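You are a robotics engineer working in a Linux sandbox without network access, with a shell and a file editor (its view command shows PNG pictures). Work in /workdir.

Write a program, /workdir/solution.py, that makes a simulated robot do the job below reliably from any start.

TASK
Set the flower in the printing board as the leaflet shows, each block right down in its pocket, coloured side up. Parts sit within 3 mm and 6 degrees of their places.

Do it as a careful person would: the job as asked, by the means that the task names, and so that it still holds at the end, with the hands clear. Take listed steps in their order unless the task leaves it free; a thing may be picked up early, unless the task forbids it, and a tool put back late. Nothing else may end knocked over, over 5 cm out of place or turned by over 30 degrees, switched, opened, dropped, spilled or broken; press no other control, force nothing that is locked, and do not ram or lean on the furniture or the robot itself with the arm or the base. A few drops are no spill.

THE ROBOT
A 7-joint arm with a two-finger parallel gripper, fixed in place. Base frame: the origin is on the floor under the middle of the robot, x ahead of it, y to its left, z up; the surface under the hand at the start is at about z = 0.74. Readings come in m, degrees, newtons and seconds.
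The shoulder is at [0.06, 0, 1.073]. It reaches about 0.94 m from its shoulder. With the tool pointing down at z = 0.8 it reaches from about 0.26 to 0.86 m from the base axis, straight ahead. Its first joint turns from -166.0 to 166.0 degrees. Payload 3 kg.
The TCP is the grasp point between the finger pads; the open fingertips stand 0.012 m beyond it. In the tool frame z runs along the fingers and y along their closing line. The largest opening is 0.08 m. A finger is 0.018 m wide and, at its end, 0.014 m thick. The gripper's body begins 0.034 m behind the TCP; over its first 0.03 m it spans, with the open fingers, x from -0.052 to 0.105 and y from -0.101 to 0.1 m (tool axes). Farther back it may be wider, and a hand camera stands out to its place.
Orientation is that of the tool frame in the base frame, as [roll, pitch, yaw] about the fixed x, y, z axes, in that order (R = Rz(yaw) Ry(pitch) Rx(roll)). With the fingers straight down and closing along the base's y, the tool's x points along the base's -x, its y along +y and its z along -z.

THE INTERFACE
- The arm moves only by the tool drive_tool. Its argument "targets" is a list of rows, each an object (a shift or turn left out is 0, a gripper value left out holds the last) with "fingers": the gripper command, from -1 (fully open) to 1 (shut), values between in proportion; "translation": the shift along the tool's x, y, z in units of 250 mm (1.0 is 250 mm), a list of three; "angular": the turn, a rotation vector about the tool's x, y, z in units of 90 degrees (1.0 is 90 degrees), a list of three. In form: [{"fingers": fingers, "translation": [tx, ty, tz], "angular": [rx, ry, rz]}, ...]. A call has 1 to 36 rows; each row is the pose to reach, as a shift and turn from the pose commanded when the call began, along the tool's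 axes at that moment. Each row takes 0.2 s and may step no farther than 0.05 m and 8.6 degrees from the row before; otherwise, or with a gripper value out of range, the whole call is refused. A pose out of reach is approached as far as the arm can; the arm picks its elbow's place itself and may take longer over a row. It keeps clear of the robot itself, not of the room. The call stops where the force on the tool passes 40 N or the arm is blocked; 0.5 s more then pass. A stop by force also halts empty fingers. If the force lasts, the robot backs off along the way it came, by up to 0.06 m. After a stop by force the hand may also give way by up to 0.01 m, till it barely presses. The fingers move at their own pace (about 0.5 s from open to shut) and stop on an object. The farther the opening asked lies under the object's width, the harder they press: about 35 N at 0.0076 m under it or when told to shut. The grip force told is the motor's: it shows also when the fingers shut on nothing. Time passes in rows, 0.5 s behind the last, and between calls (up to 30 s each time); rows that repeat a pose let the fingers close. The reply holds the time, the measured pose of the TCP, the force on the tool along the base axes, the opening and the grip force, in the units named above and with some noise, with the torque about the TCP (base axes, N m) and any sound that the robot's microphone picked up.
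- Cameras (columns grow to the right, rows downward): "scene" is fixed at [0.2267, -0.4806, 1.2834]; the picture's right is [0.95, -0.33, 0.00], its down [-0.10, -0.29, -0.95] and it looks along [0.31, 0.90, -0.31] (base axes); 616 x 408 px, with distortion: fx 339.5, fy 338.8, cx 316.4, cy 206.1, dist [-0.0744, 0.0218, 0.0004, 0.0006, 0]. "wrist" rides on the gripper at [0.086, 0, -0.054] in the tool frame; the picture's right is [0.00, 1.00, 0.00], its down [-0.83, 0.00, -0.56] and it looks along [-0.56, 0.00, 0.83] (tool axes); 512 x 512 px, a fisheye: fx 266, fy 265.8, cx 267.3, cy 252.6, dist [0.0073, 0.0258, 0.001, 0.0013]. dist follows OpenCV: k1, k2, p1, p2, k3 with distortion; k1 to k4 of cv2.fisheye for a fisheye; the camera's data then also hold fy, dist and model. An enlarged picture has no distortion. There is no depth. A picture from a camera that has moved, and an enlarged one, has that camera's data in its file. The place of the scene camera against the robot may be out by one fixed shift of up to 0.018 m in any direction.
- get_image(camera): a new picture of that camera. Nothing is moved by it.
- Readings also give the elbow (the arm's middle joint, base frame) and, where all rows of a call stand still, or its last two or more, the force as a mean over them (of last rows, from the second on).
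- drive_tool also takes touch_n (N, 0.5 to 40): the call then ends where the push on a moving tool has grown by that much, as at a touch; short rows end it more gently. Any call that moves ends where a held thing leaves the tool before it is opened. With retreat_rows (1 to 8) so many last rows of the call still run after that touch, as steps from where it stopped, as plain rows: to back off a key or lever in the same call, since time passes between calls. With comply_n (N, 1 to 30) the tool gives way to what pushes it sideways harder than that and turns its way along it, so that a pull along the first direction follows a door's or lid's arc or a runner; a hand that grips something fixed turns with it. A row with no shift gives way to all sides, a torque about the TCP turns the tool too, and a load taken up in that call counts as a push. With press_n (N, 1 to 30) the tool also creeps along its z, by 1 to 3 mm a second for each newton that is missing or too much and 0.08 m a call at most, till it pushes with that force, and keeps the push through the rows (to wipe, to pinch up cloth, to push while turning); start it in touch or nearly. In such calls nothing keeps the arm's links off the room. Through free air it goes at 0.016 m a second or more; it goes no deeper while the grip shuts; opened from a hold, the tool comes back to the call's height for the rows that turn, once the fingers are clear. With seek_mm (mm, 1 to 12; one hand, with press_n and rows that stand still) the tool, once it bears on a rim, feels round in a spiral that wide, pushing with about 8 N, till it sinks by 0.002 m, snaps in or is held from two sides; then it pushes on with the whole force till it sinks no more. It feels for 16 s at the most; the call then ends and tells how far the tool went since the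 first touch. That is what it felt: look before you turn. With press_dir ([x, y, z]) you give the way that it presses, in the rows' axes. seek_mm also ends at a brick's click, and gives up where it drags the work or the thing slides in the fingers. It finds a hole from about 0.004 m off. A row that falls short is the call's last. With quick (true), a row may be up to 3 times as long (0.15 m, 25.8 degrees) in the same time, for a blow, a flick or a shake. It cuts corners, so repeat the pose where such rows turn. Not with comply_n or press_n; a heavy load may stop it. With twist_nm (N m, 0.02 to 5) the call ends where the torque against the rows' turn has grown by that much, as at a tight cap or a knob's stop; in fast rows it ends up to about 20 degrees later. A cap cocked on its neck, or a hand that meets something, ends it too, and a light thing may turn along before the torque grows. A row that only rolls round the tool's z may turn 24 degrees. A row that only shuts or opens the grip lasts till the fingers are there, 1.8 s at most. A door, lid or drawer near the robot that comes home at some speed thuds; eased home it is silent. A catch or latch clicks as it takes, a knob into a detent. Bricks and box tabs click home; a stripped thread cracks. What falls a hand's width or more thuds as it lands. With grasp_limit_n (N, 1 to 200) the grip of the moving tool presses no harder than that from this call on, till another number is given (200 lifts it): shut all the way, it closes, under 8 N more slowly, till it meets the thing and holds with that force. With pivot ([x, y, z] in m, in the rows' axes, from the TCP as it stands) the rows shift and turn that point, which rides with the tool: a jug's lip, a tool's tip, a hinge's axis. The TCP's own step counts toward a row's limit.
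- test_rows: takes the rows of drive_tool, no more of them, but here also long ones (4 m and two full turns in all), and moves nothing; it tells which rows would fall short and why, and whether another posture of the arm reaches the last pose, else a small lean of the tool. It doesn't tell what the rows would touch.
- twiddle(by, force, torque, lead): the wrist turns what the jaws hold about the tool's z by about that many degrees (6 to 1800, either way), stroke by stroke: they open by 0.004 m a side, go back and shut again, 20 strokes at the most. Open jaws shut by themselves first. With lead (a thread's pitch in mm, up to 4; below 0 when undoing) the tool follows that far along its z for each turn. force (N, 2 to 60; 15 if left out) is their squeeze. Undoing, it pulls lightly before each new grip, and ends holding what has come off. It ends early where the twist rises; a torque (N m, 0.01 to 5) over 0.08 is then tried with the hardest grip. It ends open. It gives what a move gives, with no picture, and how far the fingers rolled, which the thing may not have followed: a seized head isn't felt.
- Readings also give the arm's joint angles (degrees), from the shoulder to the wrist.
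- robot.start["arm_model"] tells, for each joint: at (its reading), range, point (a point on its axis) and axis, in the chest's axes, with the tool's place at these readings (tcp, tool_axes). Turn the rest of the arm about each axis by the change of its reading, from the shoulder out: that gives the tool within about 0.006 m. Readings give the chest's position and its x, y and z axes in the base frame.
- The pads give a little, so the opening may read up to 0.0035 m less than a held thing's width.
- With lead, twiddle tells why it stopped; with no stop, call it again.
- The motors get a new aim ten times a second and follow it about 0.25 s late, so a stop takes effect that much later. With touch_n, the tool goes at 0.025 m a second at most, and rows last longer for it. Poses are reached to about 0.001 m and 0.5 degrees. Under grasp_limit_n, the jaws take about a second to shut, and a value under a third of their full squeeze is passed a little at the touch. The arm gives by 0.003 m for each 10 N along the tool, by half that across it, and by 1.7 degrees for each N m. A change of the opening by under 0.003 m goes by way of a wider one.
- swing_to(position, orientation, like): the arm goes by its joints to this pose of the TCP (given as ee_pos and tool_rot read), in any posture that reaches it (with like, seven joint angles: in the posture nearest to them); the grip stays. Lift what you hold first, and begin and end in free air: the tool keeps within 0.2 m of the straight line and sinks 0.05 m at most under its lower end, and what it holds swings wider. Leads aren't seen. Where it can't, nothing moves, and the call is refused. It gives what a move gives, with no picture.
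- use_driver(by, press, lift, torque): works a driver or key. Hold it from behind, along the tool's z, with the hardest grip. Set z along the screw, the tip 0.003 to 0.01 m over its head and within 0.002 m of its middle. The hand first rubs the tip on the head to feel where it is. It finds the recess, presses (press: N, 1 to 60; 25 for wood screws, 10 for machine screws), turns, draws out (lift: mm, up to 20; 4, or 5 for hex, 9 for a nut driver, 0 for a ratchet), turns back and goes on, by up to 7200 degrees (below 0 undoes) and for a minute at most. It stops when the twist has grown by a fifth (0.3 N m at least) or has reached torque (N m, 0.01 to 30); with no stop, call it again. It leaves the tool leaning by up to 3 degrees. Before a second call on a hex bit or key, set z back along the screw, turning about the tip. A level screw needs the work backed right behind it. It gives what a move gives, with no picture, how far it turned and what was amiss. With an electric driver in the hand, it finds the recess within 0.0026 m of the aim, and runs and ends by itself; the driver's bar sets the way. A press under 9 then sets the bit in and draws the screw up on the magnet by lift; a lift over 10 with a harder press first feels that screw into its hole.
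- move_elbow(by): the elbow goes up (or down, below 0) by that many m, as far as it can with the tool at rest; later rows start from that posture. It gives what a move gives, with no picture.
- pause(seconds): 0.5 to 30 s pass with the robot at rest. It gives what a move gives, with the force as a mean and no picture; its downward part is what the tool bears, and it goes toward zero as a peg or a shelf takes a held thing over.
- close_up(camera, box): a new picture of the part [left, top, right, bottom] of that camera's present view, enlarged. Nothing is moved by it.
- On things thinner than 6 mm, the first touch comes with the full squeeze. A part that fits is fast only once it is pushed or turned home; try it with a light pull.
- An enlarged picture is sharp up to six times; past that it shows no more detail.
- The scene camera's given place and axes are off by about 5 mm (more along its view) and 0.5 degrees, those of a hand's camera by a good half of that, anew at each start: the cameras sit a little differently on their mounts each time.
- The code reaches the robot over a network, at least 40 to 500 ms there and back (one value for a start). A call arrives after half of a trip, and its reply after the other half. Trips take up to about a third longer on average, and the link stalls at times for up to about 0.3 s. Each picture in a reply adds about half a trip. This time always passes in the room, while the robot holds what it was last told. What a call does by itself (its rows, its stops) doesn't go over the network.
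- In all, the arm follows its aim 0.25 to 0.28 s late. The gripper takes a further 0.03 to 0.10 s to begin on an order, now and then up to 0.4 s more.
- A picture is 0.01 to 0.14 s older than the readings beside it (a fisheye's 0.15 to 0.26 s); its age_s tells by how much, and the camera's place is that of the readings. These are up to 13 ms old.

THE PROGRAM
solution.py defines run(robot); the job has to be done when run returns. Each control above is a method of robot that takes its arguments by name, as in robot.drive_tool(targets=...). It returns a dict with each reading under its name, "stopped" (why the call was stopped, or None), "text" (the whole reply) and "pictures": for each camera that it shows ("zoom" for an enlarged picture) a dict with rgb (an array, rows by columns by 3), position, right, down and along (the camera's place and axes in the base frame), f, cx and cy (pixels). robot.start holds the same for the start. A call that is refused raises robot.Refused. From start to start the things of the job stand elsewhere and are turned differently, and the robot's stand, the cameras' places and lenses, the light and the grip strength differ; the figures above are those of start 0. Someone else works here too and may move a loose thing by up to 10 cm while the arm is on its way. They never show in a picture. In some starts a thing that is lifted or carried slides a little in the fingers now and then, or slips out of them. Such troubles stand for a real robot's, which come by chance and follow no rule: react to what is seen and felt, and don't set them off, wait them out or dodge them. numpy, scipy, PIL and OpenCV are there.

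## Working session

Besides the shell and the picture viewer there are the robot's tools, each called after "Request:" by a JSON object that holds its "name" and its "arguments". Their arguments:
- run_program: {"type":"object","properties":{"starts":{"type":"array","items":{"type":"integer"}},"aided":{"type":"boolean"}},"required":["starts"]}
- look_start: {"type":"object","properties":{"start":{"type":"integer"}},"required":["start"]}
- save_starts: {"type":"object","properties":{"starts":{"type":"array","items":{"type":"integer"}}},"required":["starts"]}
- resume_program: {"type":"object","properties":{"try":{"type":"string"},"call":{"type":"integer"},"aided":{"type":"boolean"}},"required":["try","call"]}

Start 0 reads:
clock: 0.0
ee_pos: [0.4063, 0.3851, 1.0239]
tool_rot: [180.0, 0.0, 180.0]
contact_force: [-0.7, -0.2, 1.0]
moment: [0.03, -0.01, 0.0]
finger_gap: 0.0799
grip_force: 0.1
joint angles: [47.4, -2.0, 0.7, 128.3, 0.0, 53.7, 48.0]
elbow: [0.1087, 0.0531, 1.392]
chest position: [-0.0, -0.0001, 1.0731]
chest axes: [[1.0, 0.0, 0.0], [0.0, 1.0, 0.0], [0.0, 0.0, 1.0]]
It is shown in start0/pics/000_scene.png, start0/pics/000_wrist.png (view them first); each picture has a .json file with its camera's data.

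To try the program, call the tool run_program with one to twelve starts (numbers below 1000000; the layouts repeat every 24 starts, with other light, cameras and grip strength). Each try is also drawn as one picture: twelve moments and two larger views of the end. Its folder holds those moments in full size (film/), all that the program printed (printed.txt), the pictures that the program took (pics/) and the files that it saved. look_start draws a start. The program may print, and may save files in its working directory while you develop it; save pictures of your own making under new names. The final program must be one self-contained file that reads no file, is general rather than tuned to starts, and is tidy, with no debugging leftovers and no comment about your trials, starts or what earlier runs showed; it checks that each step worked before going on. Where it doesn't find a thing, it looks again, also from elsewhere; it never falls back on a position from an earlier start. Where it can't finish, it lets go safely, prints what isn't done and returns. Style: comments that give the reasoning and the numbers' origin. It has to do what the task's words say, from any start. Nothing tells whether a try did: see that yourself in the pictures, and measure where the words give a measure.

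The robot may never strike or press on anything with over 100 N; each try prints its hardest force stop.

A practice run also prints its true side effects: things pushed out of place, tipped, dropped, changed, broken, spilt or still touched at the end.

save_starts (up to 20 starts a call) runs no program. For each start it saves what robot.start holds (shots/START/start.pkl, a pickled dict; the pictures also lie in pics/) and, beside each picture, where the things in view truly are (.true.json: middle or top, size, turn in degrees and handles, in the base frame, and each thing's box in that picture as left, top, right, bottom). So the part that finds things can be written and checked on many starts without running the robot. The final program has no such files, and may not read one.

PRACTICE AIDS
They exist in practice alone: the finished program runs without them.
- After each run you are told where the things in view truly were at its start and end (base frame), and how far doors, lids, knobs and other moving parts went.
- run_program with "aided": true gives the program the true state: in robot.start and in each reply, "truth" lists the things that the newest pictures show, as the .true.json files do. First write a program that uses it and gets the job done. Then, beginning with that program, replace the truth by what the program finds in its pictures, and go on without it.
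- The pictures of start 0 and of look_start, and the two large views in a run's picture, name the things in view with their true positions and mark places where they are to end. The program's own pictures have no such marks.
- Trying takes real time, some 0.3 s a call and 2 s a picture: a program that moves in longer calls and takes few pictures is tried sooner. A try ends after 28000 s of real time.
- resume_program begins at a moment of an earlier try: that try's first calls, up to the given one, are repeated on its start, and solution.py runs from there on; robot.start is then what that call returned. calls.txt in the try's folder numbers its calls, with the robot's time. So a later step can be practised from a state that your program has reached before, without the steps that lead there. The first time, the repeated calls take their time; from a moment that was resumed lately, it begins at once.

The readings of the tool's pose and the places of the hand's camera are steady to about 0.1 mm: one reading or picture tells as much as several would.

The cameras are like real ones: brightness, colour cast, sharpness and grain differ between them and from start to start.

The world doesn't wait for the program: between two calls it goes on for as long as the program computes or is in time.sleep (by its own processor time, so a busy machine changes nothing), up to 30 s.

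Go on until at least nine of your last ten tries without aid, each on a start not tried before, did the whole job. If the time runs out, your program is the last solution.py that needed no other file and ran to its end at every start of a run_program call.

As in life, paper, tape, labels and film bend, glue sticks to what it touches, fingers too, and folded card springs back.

```bash
cd /workdir; ls -laR . | head -50; cat start0/pics/*.json
```

```text
.:
total 16
drwxr-xr-x  4 agent agent 4096 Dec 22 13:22 .
drwxr-xr-x 22 root  root  4096 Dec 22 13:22 ..
drwxr-xr-x  2 agent agent 4096 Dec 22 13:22 pics
drwxr-xr-x  3 agent agent 4096 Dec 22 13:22 start0

./pics:
total 8
drwxr-xr-x 2 agent agent 4096 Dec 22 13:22 .
drwxr-xr-x 4 agent agent 4096 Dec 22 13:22 ..

./start0:
total 12
drwxr-xr-x 3 agent agent 4096 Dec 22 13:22 .
drwxr-xr-x 4 agent agent 4096 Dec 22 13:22 ..
drwxr-xr-x 2 agent agent 4096 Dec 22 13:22 pics

./start0/pics:
total 648
drwxr-xr-x 2 agent agent   4096 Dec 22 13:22 .
drwxr-xr-x 3 agent agent   4096 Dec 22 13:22 ..
-rw-r--r-- 1 agent agent    276 Jan  1  1970 000_scene.json
-rw-r--r-- 1 agent agent 311121 Jan  1  1970 000_scene.png
-rw-r--r-- 1 agent agent    270 Jan  1  1970 000_wrist.json
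-rw-r--r-- 1 agent agent 333103 Jan  1  1970 000_wrist.png
{"position": [0.2267, -0.4806, 1.2834], "right": [0.9457, -0.325, 0.0], "down": [-0.0999, -0.2908, -0.9515], "along": [0.3092, 0.8999, -0.3075], "f": 339.5, "cx": 316.4, "cy": 206.1, "fy": 338.8, "dist": [-0.0744, 0.0218, 0.0004, 0.0006, 0], "model": "radial", "age_s": 0.071}{"position": [0.3202, 0.3849, 1.078], "right": [0.0013, 1.0, -0.0009], "down": [0.8265, -0.0005, 0.5629], "along": [0.5629, -0.0015, -0.8265], "f": 266.0, "cx": 267.3, "cy": 252.6, "fy": 265.8, "dist": [0.0073, 0.0258, 0.001, 0.0013], "model": "fisheye", "age_s": 0.163}
```

View /workdir/start0/pics/000_scene.png

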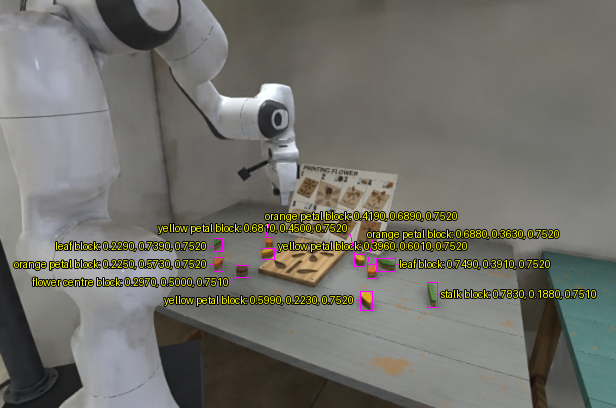

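View /workdir/start0/pics/000_wrist.png

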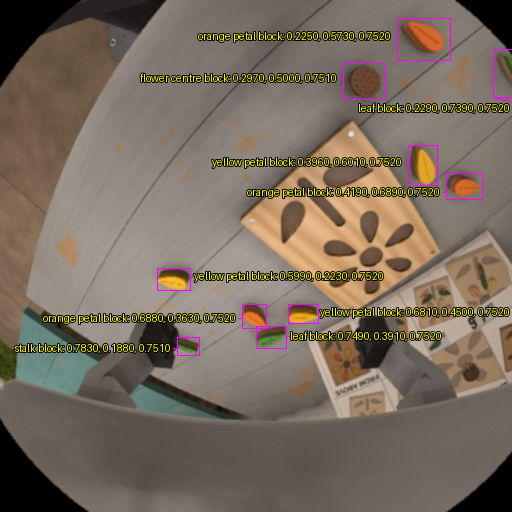

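```bash
cd /workdir; cat > solution.py <<'E'
import numpy as np, pickle
from PIL import Image
def run(robot):
    s = robot.start
    print({k:v for k,v in s.items() if k!='pictures'})
    for k,p in s['pictures'].items(): print(k, {a:b for a,b in p.items() if a!='rgb'})
    r = robot.close_up(camera='scene', box=[280,150,410,260])
    print(r['text'])
    print({a:b for a,b in r['pictures']['zoom'].items() if a!='rgb'}, r['pictures']['zoom']['rgb'].shape)
    r = robot.close_up(camera='scene', box=[295,155,400,225])
    r = robot.close_up(camera='wrist', box=[230,110,450,330])
    print({a:b for a,b in r['pictures']['zoom'].items() if a!='rgb'}, r['pictures']['zoom']['rgb'].shape)
    r = robot.close_up(camera='wrist', box=[300,220,512,432])
    r = robot.close_up(camera='scene', box=[200,220,460,330])
E
nproc; free -g; python3 -c "import cv2,scipy,numpy;print(cv2.__version__,scipy.__version__,numpy.__version__)"; pip list 2>/dev/null | head -50
```

```text
2
               total        used        free      shared  buff/cache   available
Mem:               3           0           3           0           0           3
Swap:              0           0           0
4.12.0 1.16.1 2.3.5
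```

Request:
{"name": "run_program", "arguments": {"starts": [0], "aided": true}}

```text
start 0: the program ran to its end; ended at 0 s after 5 calls; force stops 0; side effects: none; picture: runs/001_start0/film.png
truly, at the start (base frame, m): flower centre block middle [0.297, 0.5, 0.751], turned -91.0 degrees; yellow petal block middle [0.396, 0.601, 0.752], turned 29.0 degrees; orange petal block middle [0.688, 0.363, 0.752], turned -137.0 degrees; yellow petal block middle [0.599, 0.223, 0.752], turned 79.0 degrees; orange petal block middle [0.225, 0.573, 0.752], turned 69.0 degrees; yellow petal block middle [0.681, 0.45, 0.752], turned -86.0 degrees; orange petal block middle [0.419, 0.689, 0.752], turned -85.0 degrees; stalk block middle [0.783, 0.188, 0.751], turned -119.0 degrees; leaf block middle [0.749, 0.391, 0.752], turned 124.0 degrees; leaf block middle [0.229, 0.739, 0.752], turned -110.0 degrees
truly, at the end (base frame, m): flower centre block middle [0.297, 0.5, 0.751], turned -91.0 degrees; yellow petal block middle [0.396, 0.601, 0.752], turned 29.0 degrees; orange petal block middle [0.688, 0.363, 0.752], turned -137.0 degrees; yellow petal block middle [0.599, 0.223, 0.752], turned 79.0 degrees; orange petal block middle [0.225, 0.573, 0.752], turned 69.0 degrees; yellow petal block middle [0.681, 0.45, 0.752], turned -86.0 degrees; orange petal block middle [0.419, 0.689, 0.752], turned -85.0 degrees; stalk block middle [0.783, 0.188, 0.751], turned -119.0 degrees; leaf block middle [0.749, 0.391, 0.752], turned 124.0 degrees; leaf block middle [0.229, 0.739, 0.752], turned -110.0 degrees
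block', 'centre': [0.419, 0.689, 0.752], 'size': [0.054, 0.028, 0.023], 'yaw': -85.0, 'tilt': 0, 'foot_top_z': [0.74, 0.763]}, {'name': 'stalk block', 'centre': [0.783, 0.188, 0.751], 'size': [0.094, 0.014, 0.023], 'yaw': -119.0, 'tilt': 0, 'foot_top_z': [0.74, 0.763]}, {'name': 'leaf block', 'centre': [0.749, 0.391, 0.752], 'size': [0.068, 0.03, 0.023], 'yaw': 124.0, 'tilt': 0, 'foot_top_z': [0.74, 0.763]}, {'name': 'leaf block', 'centre': [0.229, 0.739, 0.752], 'size': [0.068, 0.03, 0.023], 'yaw': -110.0, 'tilt': 0, 'foot_top_z': [0.74, 0.763]}], 'arm_model': {'at': [47.38, -1.95, 0.67, 128.27, 0.03, 53.68, 48.03], 'range': [[-164.0, 164.0], [-99.0, 99.0], [-164.0, 164.0], [6.0, 174.0], [-164.0, 164.0], [-33.0, 179.0], [-209.0, 119.0]], 'point': [[0.06, 0.0, 0.0], [0.06, 0.0, 0.0], [0.0527, -0.0079, 0.3158], [0.1078, 0.0534, 0.3186], [0.3474, 0.3198, 0.1577], [0.3474, 0.3198, 0.1577], [0.4062, 0.3853, 0.0507]], 'axis': [[0.0, 0.0, 1.0], [-0.7359, 0.6771, 0.0], [-0.0231, -0.0251, 0.9994], [-0.7438, 0.6685, -0.0004], [0.5388, 0.5991, -0.5923], [-0.7436, 0.6687, 0.0], [0.0, 0.0, -1.0]], 'slides': [False, False, False, False, False, False, False], 'tcp': [0.4062, 0.3852, -0.0493], 'tool_axes': [[-1.0, -0.0001, 0.0], [-0.0001, 1.0, 0.0], [0.0, 0.0, -1.0]]}}
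scene {'position': array([ 0.2267, -0.4806,  1.2834]), 'right': array([ 0.9457, -0.325 ,  0.    ]), 'down': array([-0.0999, -0.2908, -0.9515]), 'along': array([ 0.3092,  0.8999, -0.3075]), 'f': 339.5, 'cx': 316.4, 'cy': 206.1, 'fy': 338.8, 'dist': array([-0.0744,  0.0218,  0.0004,  0.0006,  0.    ]), 'model': 'radial', 'age_s': 0.071}
wrist {'position': array([0.3202, 0.3849, 1.078 ]), 'right': array([ 1.3e-03,  1.0e+00, -9.0e-04]), 'down': array([ 8.265e-01, -5.000e-04,  5.629e-01]), 'along': array([ 0.5629, -0.0015, -0.8265]), 'f': 266.0, 'cx': 267.3, 'cy': 252.6, 'fy': 265.8, 'dist': array([0.0073, 0.0258, 0.001 , 0.0013]), 'model': 'fisheye', 'age_s': 0.163}
3.70 times; it has an f, cx and cy of its own
{'position': array([ 0.2267, -0.4806,  1.2834]), 'right': array([ 0.9457, -0.325 ,  0.    ]), 'down': array([-0.0999, -0.2908, -0.9515]), 'along': array([ 0.3092,  0.8999, -0.3075]), 'f': 1256.1, 'cx': 201.2, 'cy': 209.3, 'age_s': 0.044} (411, 616, 3)
{'position': array([0.3203, 0.3849, 1.078 ]), 'right': array([ 9.e-04,  1.e+00, -8.e-04]), 'down': array([ 8.262e-01, -2.000e-04,  5.632e-01]), 'along': array([ 0.5632, -0.0011, -0.8262]), 'f': 482.2, 'cx': 74.9, 'cy': 340.9, 'age_s': 0.186} (512, 512, 3)
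```

Request:
{"name": "save_starts", "arguments": {"starts": [0,1,2,3,4,5,6,7,8,9,10,11]}}

```text
shots/0: start.pkl, pics/000_scene.true.json, pics/000_wrist.true.json
shots/1: start.pkl, pics/000_scene.true.json, pics/000_wrist.true.json
shots/2: start.pkl, pics/000_scene.true.json, pics/000_wrist.true.json
shots/3: start.pkl, pics/000_scene.true.json, pics/000_wrist.true.json
shots/4: start.pkl, pics/000_scene.true.json, pics/000_wrist.true.json
shots/5: start.pkl, pics/000_scene.true.json, pics/000_wrist.true.json
shots/6: start.pkl, pics/000_scene.true.json, pics/000_wrist.true.json
shots/7: start.pkl, pics/000_scene.true.json, pics/000_wrist.true.json
shots/8: start.pkl, pics/000_scene.true.json, pics/000_wrist.true.json
shots/9: start.pkl, pics/000_scene.true.json, pics/000_wrist.true.json
shots/10: start.pkl, pics/000_scene.true.json, pics/000_wrist.true.json
shots/11: start.pkl, pics/000_scene.true.json, pics/000_wrist.true.json
```

```bash
cd /workdir; ls -R runs/001_start0 shots/0; cat runs/001_start0/printed.txt | head -c 4000; echo; cat runs/001_start0/calls.txt; cat shots/0/pics/000_wrist.true.json
```

```text
runs/001_start0:
calls.txt
film
film.png
pics
printed.txt
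solution.py

runs/001_start0/film:
00_0s.png
01_0s.png
02_0s.png
03_0s.png
04_0s.png
05_0s.png
06_0s.png
07_0s.png
08_0s.png
09_0s.png
10_0s.png
11_0s.png

runs/001_start0/pics:
000_scene.json
000_scene.png
000_wrist.json
000_wrist.png
001_zoom.json
001_zoom.png
002_zoom.json
002_zoom.png
003_zoom.json
003_zoom.png
004_zoom.json
004_zoom.png
005_zoom.json
005_zoom.png

shots/0:
pics
start.pkl

shots/0/pics:
000_scene.json
000_scene.png
000_scene.true.json
000_wrist.json
000_wrist.png
000_wrist.true.json
{'stopped': None, 'text': 'clock: 0.0\nee_pos: [0.4063, 0.3851, 1.0239]\ntool_rot: [180.0, 0.0, 180.0]\ncontact_force: [-0.7, -0.2, 1.0]\nmoment: [0.03, -0.01, 0.0]\nfinger_gap: 0.0799\ngrip_force: 0.1\njoint angles: [47.4, -2.0, 0.7, 128.3, 0.0, 53.7, 48.0]\nelbow: [0.1087, 0.0531, 1.392]\nchest position: [-0.0, -0.0001, 1.0731]\nchest axes: [[1.0, 0.0, 0.0], [0.0, 1.0, 0.0], [0.0, 0.0, 1.0]]', 'clock': 0.0, 'ee_pos': [0.4063, 0.3851, 1.0239], 'tool_rot': [180.0, 0.0, 180.0], 'contact_force': [-0.7, -0.2, 1.0], 'moment': [0.03, -0.01, 0.0], 'finger_gap': 0.0799, 'grip_force': 0.1, 'joint angles': [47.4, -2.0, 0.7, 128.3, 0.0, 53.7, 48.0], 'elbow': [0.1087, 0.0531, 1.392], 'chest position': [-0.0, -0.0001, 1.0731], 'chest axes': [[1.0, 0.0, 0.0], [0.0, 1.0, 0.0], [0.0, 0.0, 1.0]], 'truth': [{'name': 'flower centre block', 'centre': [0.297, 0.5, 0.751], 'size': [0.038, 0.038, 0.023], 'yaw': -91.0, 'tilt': 0, 'foot_top_z': [0.74, 0.763]}, {'name': 'yellow petal block', 'centre': [0.396, 0.601, 0.752], 'size': [0.054, 0.028, 0.023], 'yaw': 29.0, 'tilt': 0, 'foot_top_z': [0.74, 0.763]}, {'name': 'orange petal block', 'centre': [0.688, 0.363, 0.752], 'size': [0.054, 0.028, 0.023], 'yaw': -137.0, 'tilt': 0, 'foot_top_z': [0.74, 0.763]}, {'name': 'yellow petal block', 'centre':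 [0.599, 0.223, 0.752], 'size': [0.054, 0.028, 0.023], 'yaw': 79.0, 'tilt': 0, 'foot_top_z': [0.74, 0.763]}, {'name': 'orange petal block', 'centre': [0.225, 0.573, 0.752], 'size': [0.054, 0.028, 0.023], 'yaw': 69.0, 'tilt': 0, 'foot_top_z': [0.74, 0.763]}, {'name': 'yellow petal block', 'centre': [0.681, 0.45, 0.752], 'size': [0.054, 0.028, 0.023], 'yaw': -86.0, 'tilt': 0, 'foot_top_z': [0.74, 0.763]}, {'name': 'orange petal block', 'centre': [0.419, 0.689, 0.752], 'size': [0.054, 0.028, 0.023], 'yaw': -85.0, 'tilt': 0, 'foot_top_z': [0.74, 0.763]}, {'name': 'stalk block', 'centre': [0.783, 0.188, 0.751], 'size': [0.094, 0.014, 0.023], 'yaw': -119.0, 'tilt': 0, 'foot_top_z': [0.74, 0.763]}, {'name': 'leaf block', 'centre': [0.749, 0.391, 0.752], 'size': [0.068, 0.03, 0.023], 'yaw': 124.0, 'tilt': 0, 'foot_top_z': [0.74, 0.763]}, {'name': 'leaf block', 'centre': [0.229, 0.739, 0.752], 'size': [0.068, 0.03, 0.023], 'yaw': -110.0, 'tilt': 0, 'foot_top_z': [0.74, 0.763]}], 'arm_model': {'at': [47.38, -1.95, 0.67, 128.27, 0.03, 53.68, 48.03], 'range': [[-164.0, 164.0], [-99.0, 99.0], [-164.0, 164.0], [6.0, 174.0], [-164.0, 164.0], [-33.0, 179.0], [-209.0, 119.0]], 'point': [[0.06, 0.0, 0.0], [0.06, 0.0, 0.0], [0.0527, -0.0079, 0.3158], [0.1078, 0.0534, 0.3186], [0.3474, 0.3198, 0.1577], [0.3474, 0.3198, 0.1577], [0.4062, 0.3853, 0.0507]], 'axis': [[0.0, 0.0, 1.0], [-0.7359, 0.6771, 0.0], [-0.0231, -0.0251, 0.9994], [-0.7438, 0.6685, -0.0004], [0.5388, 0.5991, -0.5923], [-0.7436, 0.6687, 0.0], [0.0, 0.0, -1.0]], 'slides': [False, False, False, False, False, False, False], 'tcp': [0.4062, 0.3852, -0.0493], 'tool_axes': [[-1.0, -0.0001, 0.0], [-0.0001, 1.0, 0.0], [0.0, 0.0, -1.0]]}}
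scene {'position': array([ 0.2267, -0.4806,  1.2834]), 'right': array([ 0.9457, -0.325 ,  0.    ]), 'down': array([-0.0999, -0.2908, -0.9515]), 'along': array([ 0.3092,  0.8999, -0.3075]), 'f': 339.5, 'cx': 316.4, 'cy': 206.1, 'fy': 338.8, 'dist': array([-0.0744,  0.0218,  0.0004,  0.0006,  0.    ]), 'model': 'radial', 'age_s': 0.071}
wrist {'position': array([0.3202, 0.3849, 1.078 ]), 'right': array([ 1.3e-03,  1.0e+00, -9.0e-04]), 'down': array([ 8.265e-01, -5.000e-04,  5.629e-01]), 'along': array([ 0.5629, -0.0015, -0.8265]), 'f': 266.0, 'cx': 267.3, 'cy': 252.6, 'fy': 265.8, 'dist': array([0.0073, 0.0258, 0.001 , 0.0013]), 'model': 'fisheye', 'age_s': 0.163}
3.70 times; it has an f, cx and cy of its own
{'position': array([ 0.2267, -0.4806,  1.2834]), 'right': array([ 0.9457, -0.325 ,  0.    ]), 'down': array([-0.0999, -0.2908, -0.9515]), 'along': array([ 0.3092,  0.8999, -0.3075]), 'f': 1256.1, 'cx': 201.2, 'cy': 209.3, 'age_s': 0.044} (411, 616, 3)
{'position': array([0.3203, 0.3849,
1 0.0 s close_up
2 0.1 s close_up
3 0.2 s close_up
4 0.3 s close_up
5 0.3 s close_up
{"time_s": 0.0, "things": [{"name": "flower centre block", "centre": [0.297, 0.5, 0.751], "size": [0.038, 0.038, 0.023], "yaw": -91.0, "tilt": 0, "foot_top_z": [0.74, 0.763], "box": [343, 63, 384, 99]}, {"name": "yellow petal block", "centre": [0.396, 0.601, 0.752], "size": [0.054, 0.028, 0.023], "yaw": 29.0, "tilt": 0, "foot_top_z": [0.74, 0.763], "box": [408, 145, 437, 185]}, {"name": "orange petal block", "centre": [0.688, 0.363, 0.752], "size": [0.054, 0.028, 0.023], "yaw": -137.0, "tilt": 0, "foot_top_z": [0.74, 0.763], "box": [242, 304, 266, 328]}, {"name": "yellow petal block", "centre": [0.599, 0.223, 0.752], "size": [0.054, 0.028, 0.023], "yaw": 79.0, "tilt": 0, "foot_top_z": [0.74, 0.763], "box":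 [157, 268, 190, 290]}, {"name": "orange petal block", "centre": [0.225, 0.573, 0.752], "size": [0.054, 0.028, 0.023], "yaw": 69.0, "tilt": 0, "foot_top_z": [0.74, 0.763], "box": [397, 18, 450, 60]}, {"name": "yellow petal block", "centre": [0.681, 0.45, 0.752], "size": [0.054, 0.028, 0.023], "yaw": -86.0, "tilt": 0, "foot_top_z": [0.74, 0.763], "box": [288, 304, 318, 323]}, {"name": "orange petal block", "centre": [0.419, 0.689, 0.752], "size": [0.054, 0.028, 0.023], "yaw": -85.0, "tilt": 0, "foot_top_z": [0.74, 0.763], "box": [446, 172, 482, 199]}, {"name": "stalk block", "centre": [0.783, 0.188, 0.751], "size": [0.094, 0.014, 0.023], "yaw": -119.0, "tilt": 0, "foot_top_z": [0.74, 0.763], "box": [177, 337, 199, 355]}, {"name": "leaf block", "centre": [0.749, 0.391, 0.752], "size": [0.068, 0.03, 0.023], "yaw": 124.0, "tilt": 0, "foot_top_z": [0.74, 0.763], "box": [256, 326, 286, 348]}, {"name": "leaf block", "centre": [0.229, 0.739, 0.752], "size": [0.068, 0.03, 0.023], "yaw": -110.0, "tilt": 0, "foot_top_z": [0.74, 0.763], "box": [493, 49, 541, 97]}]}
```

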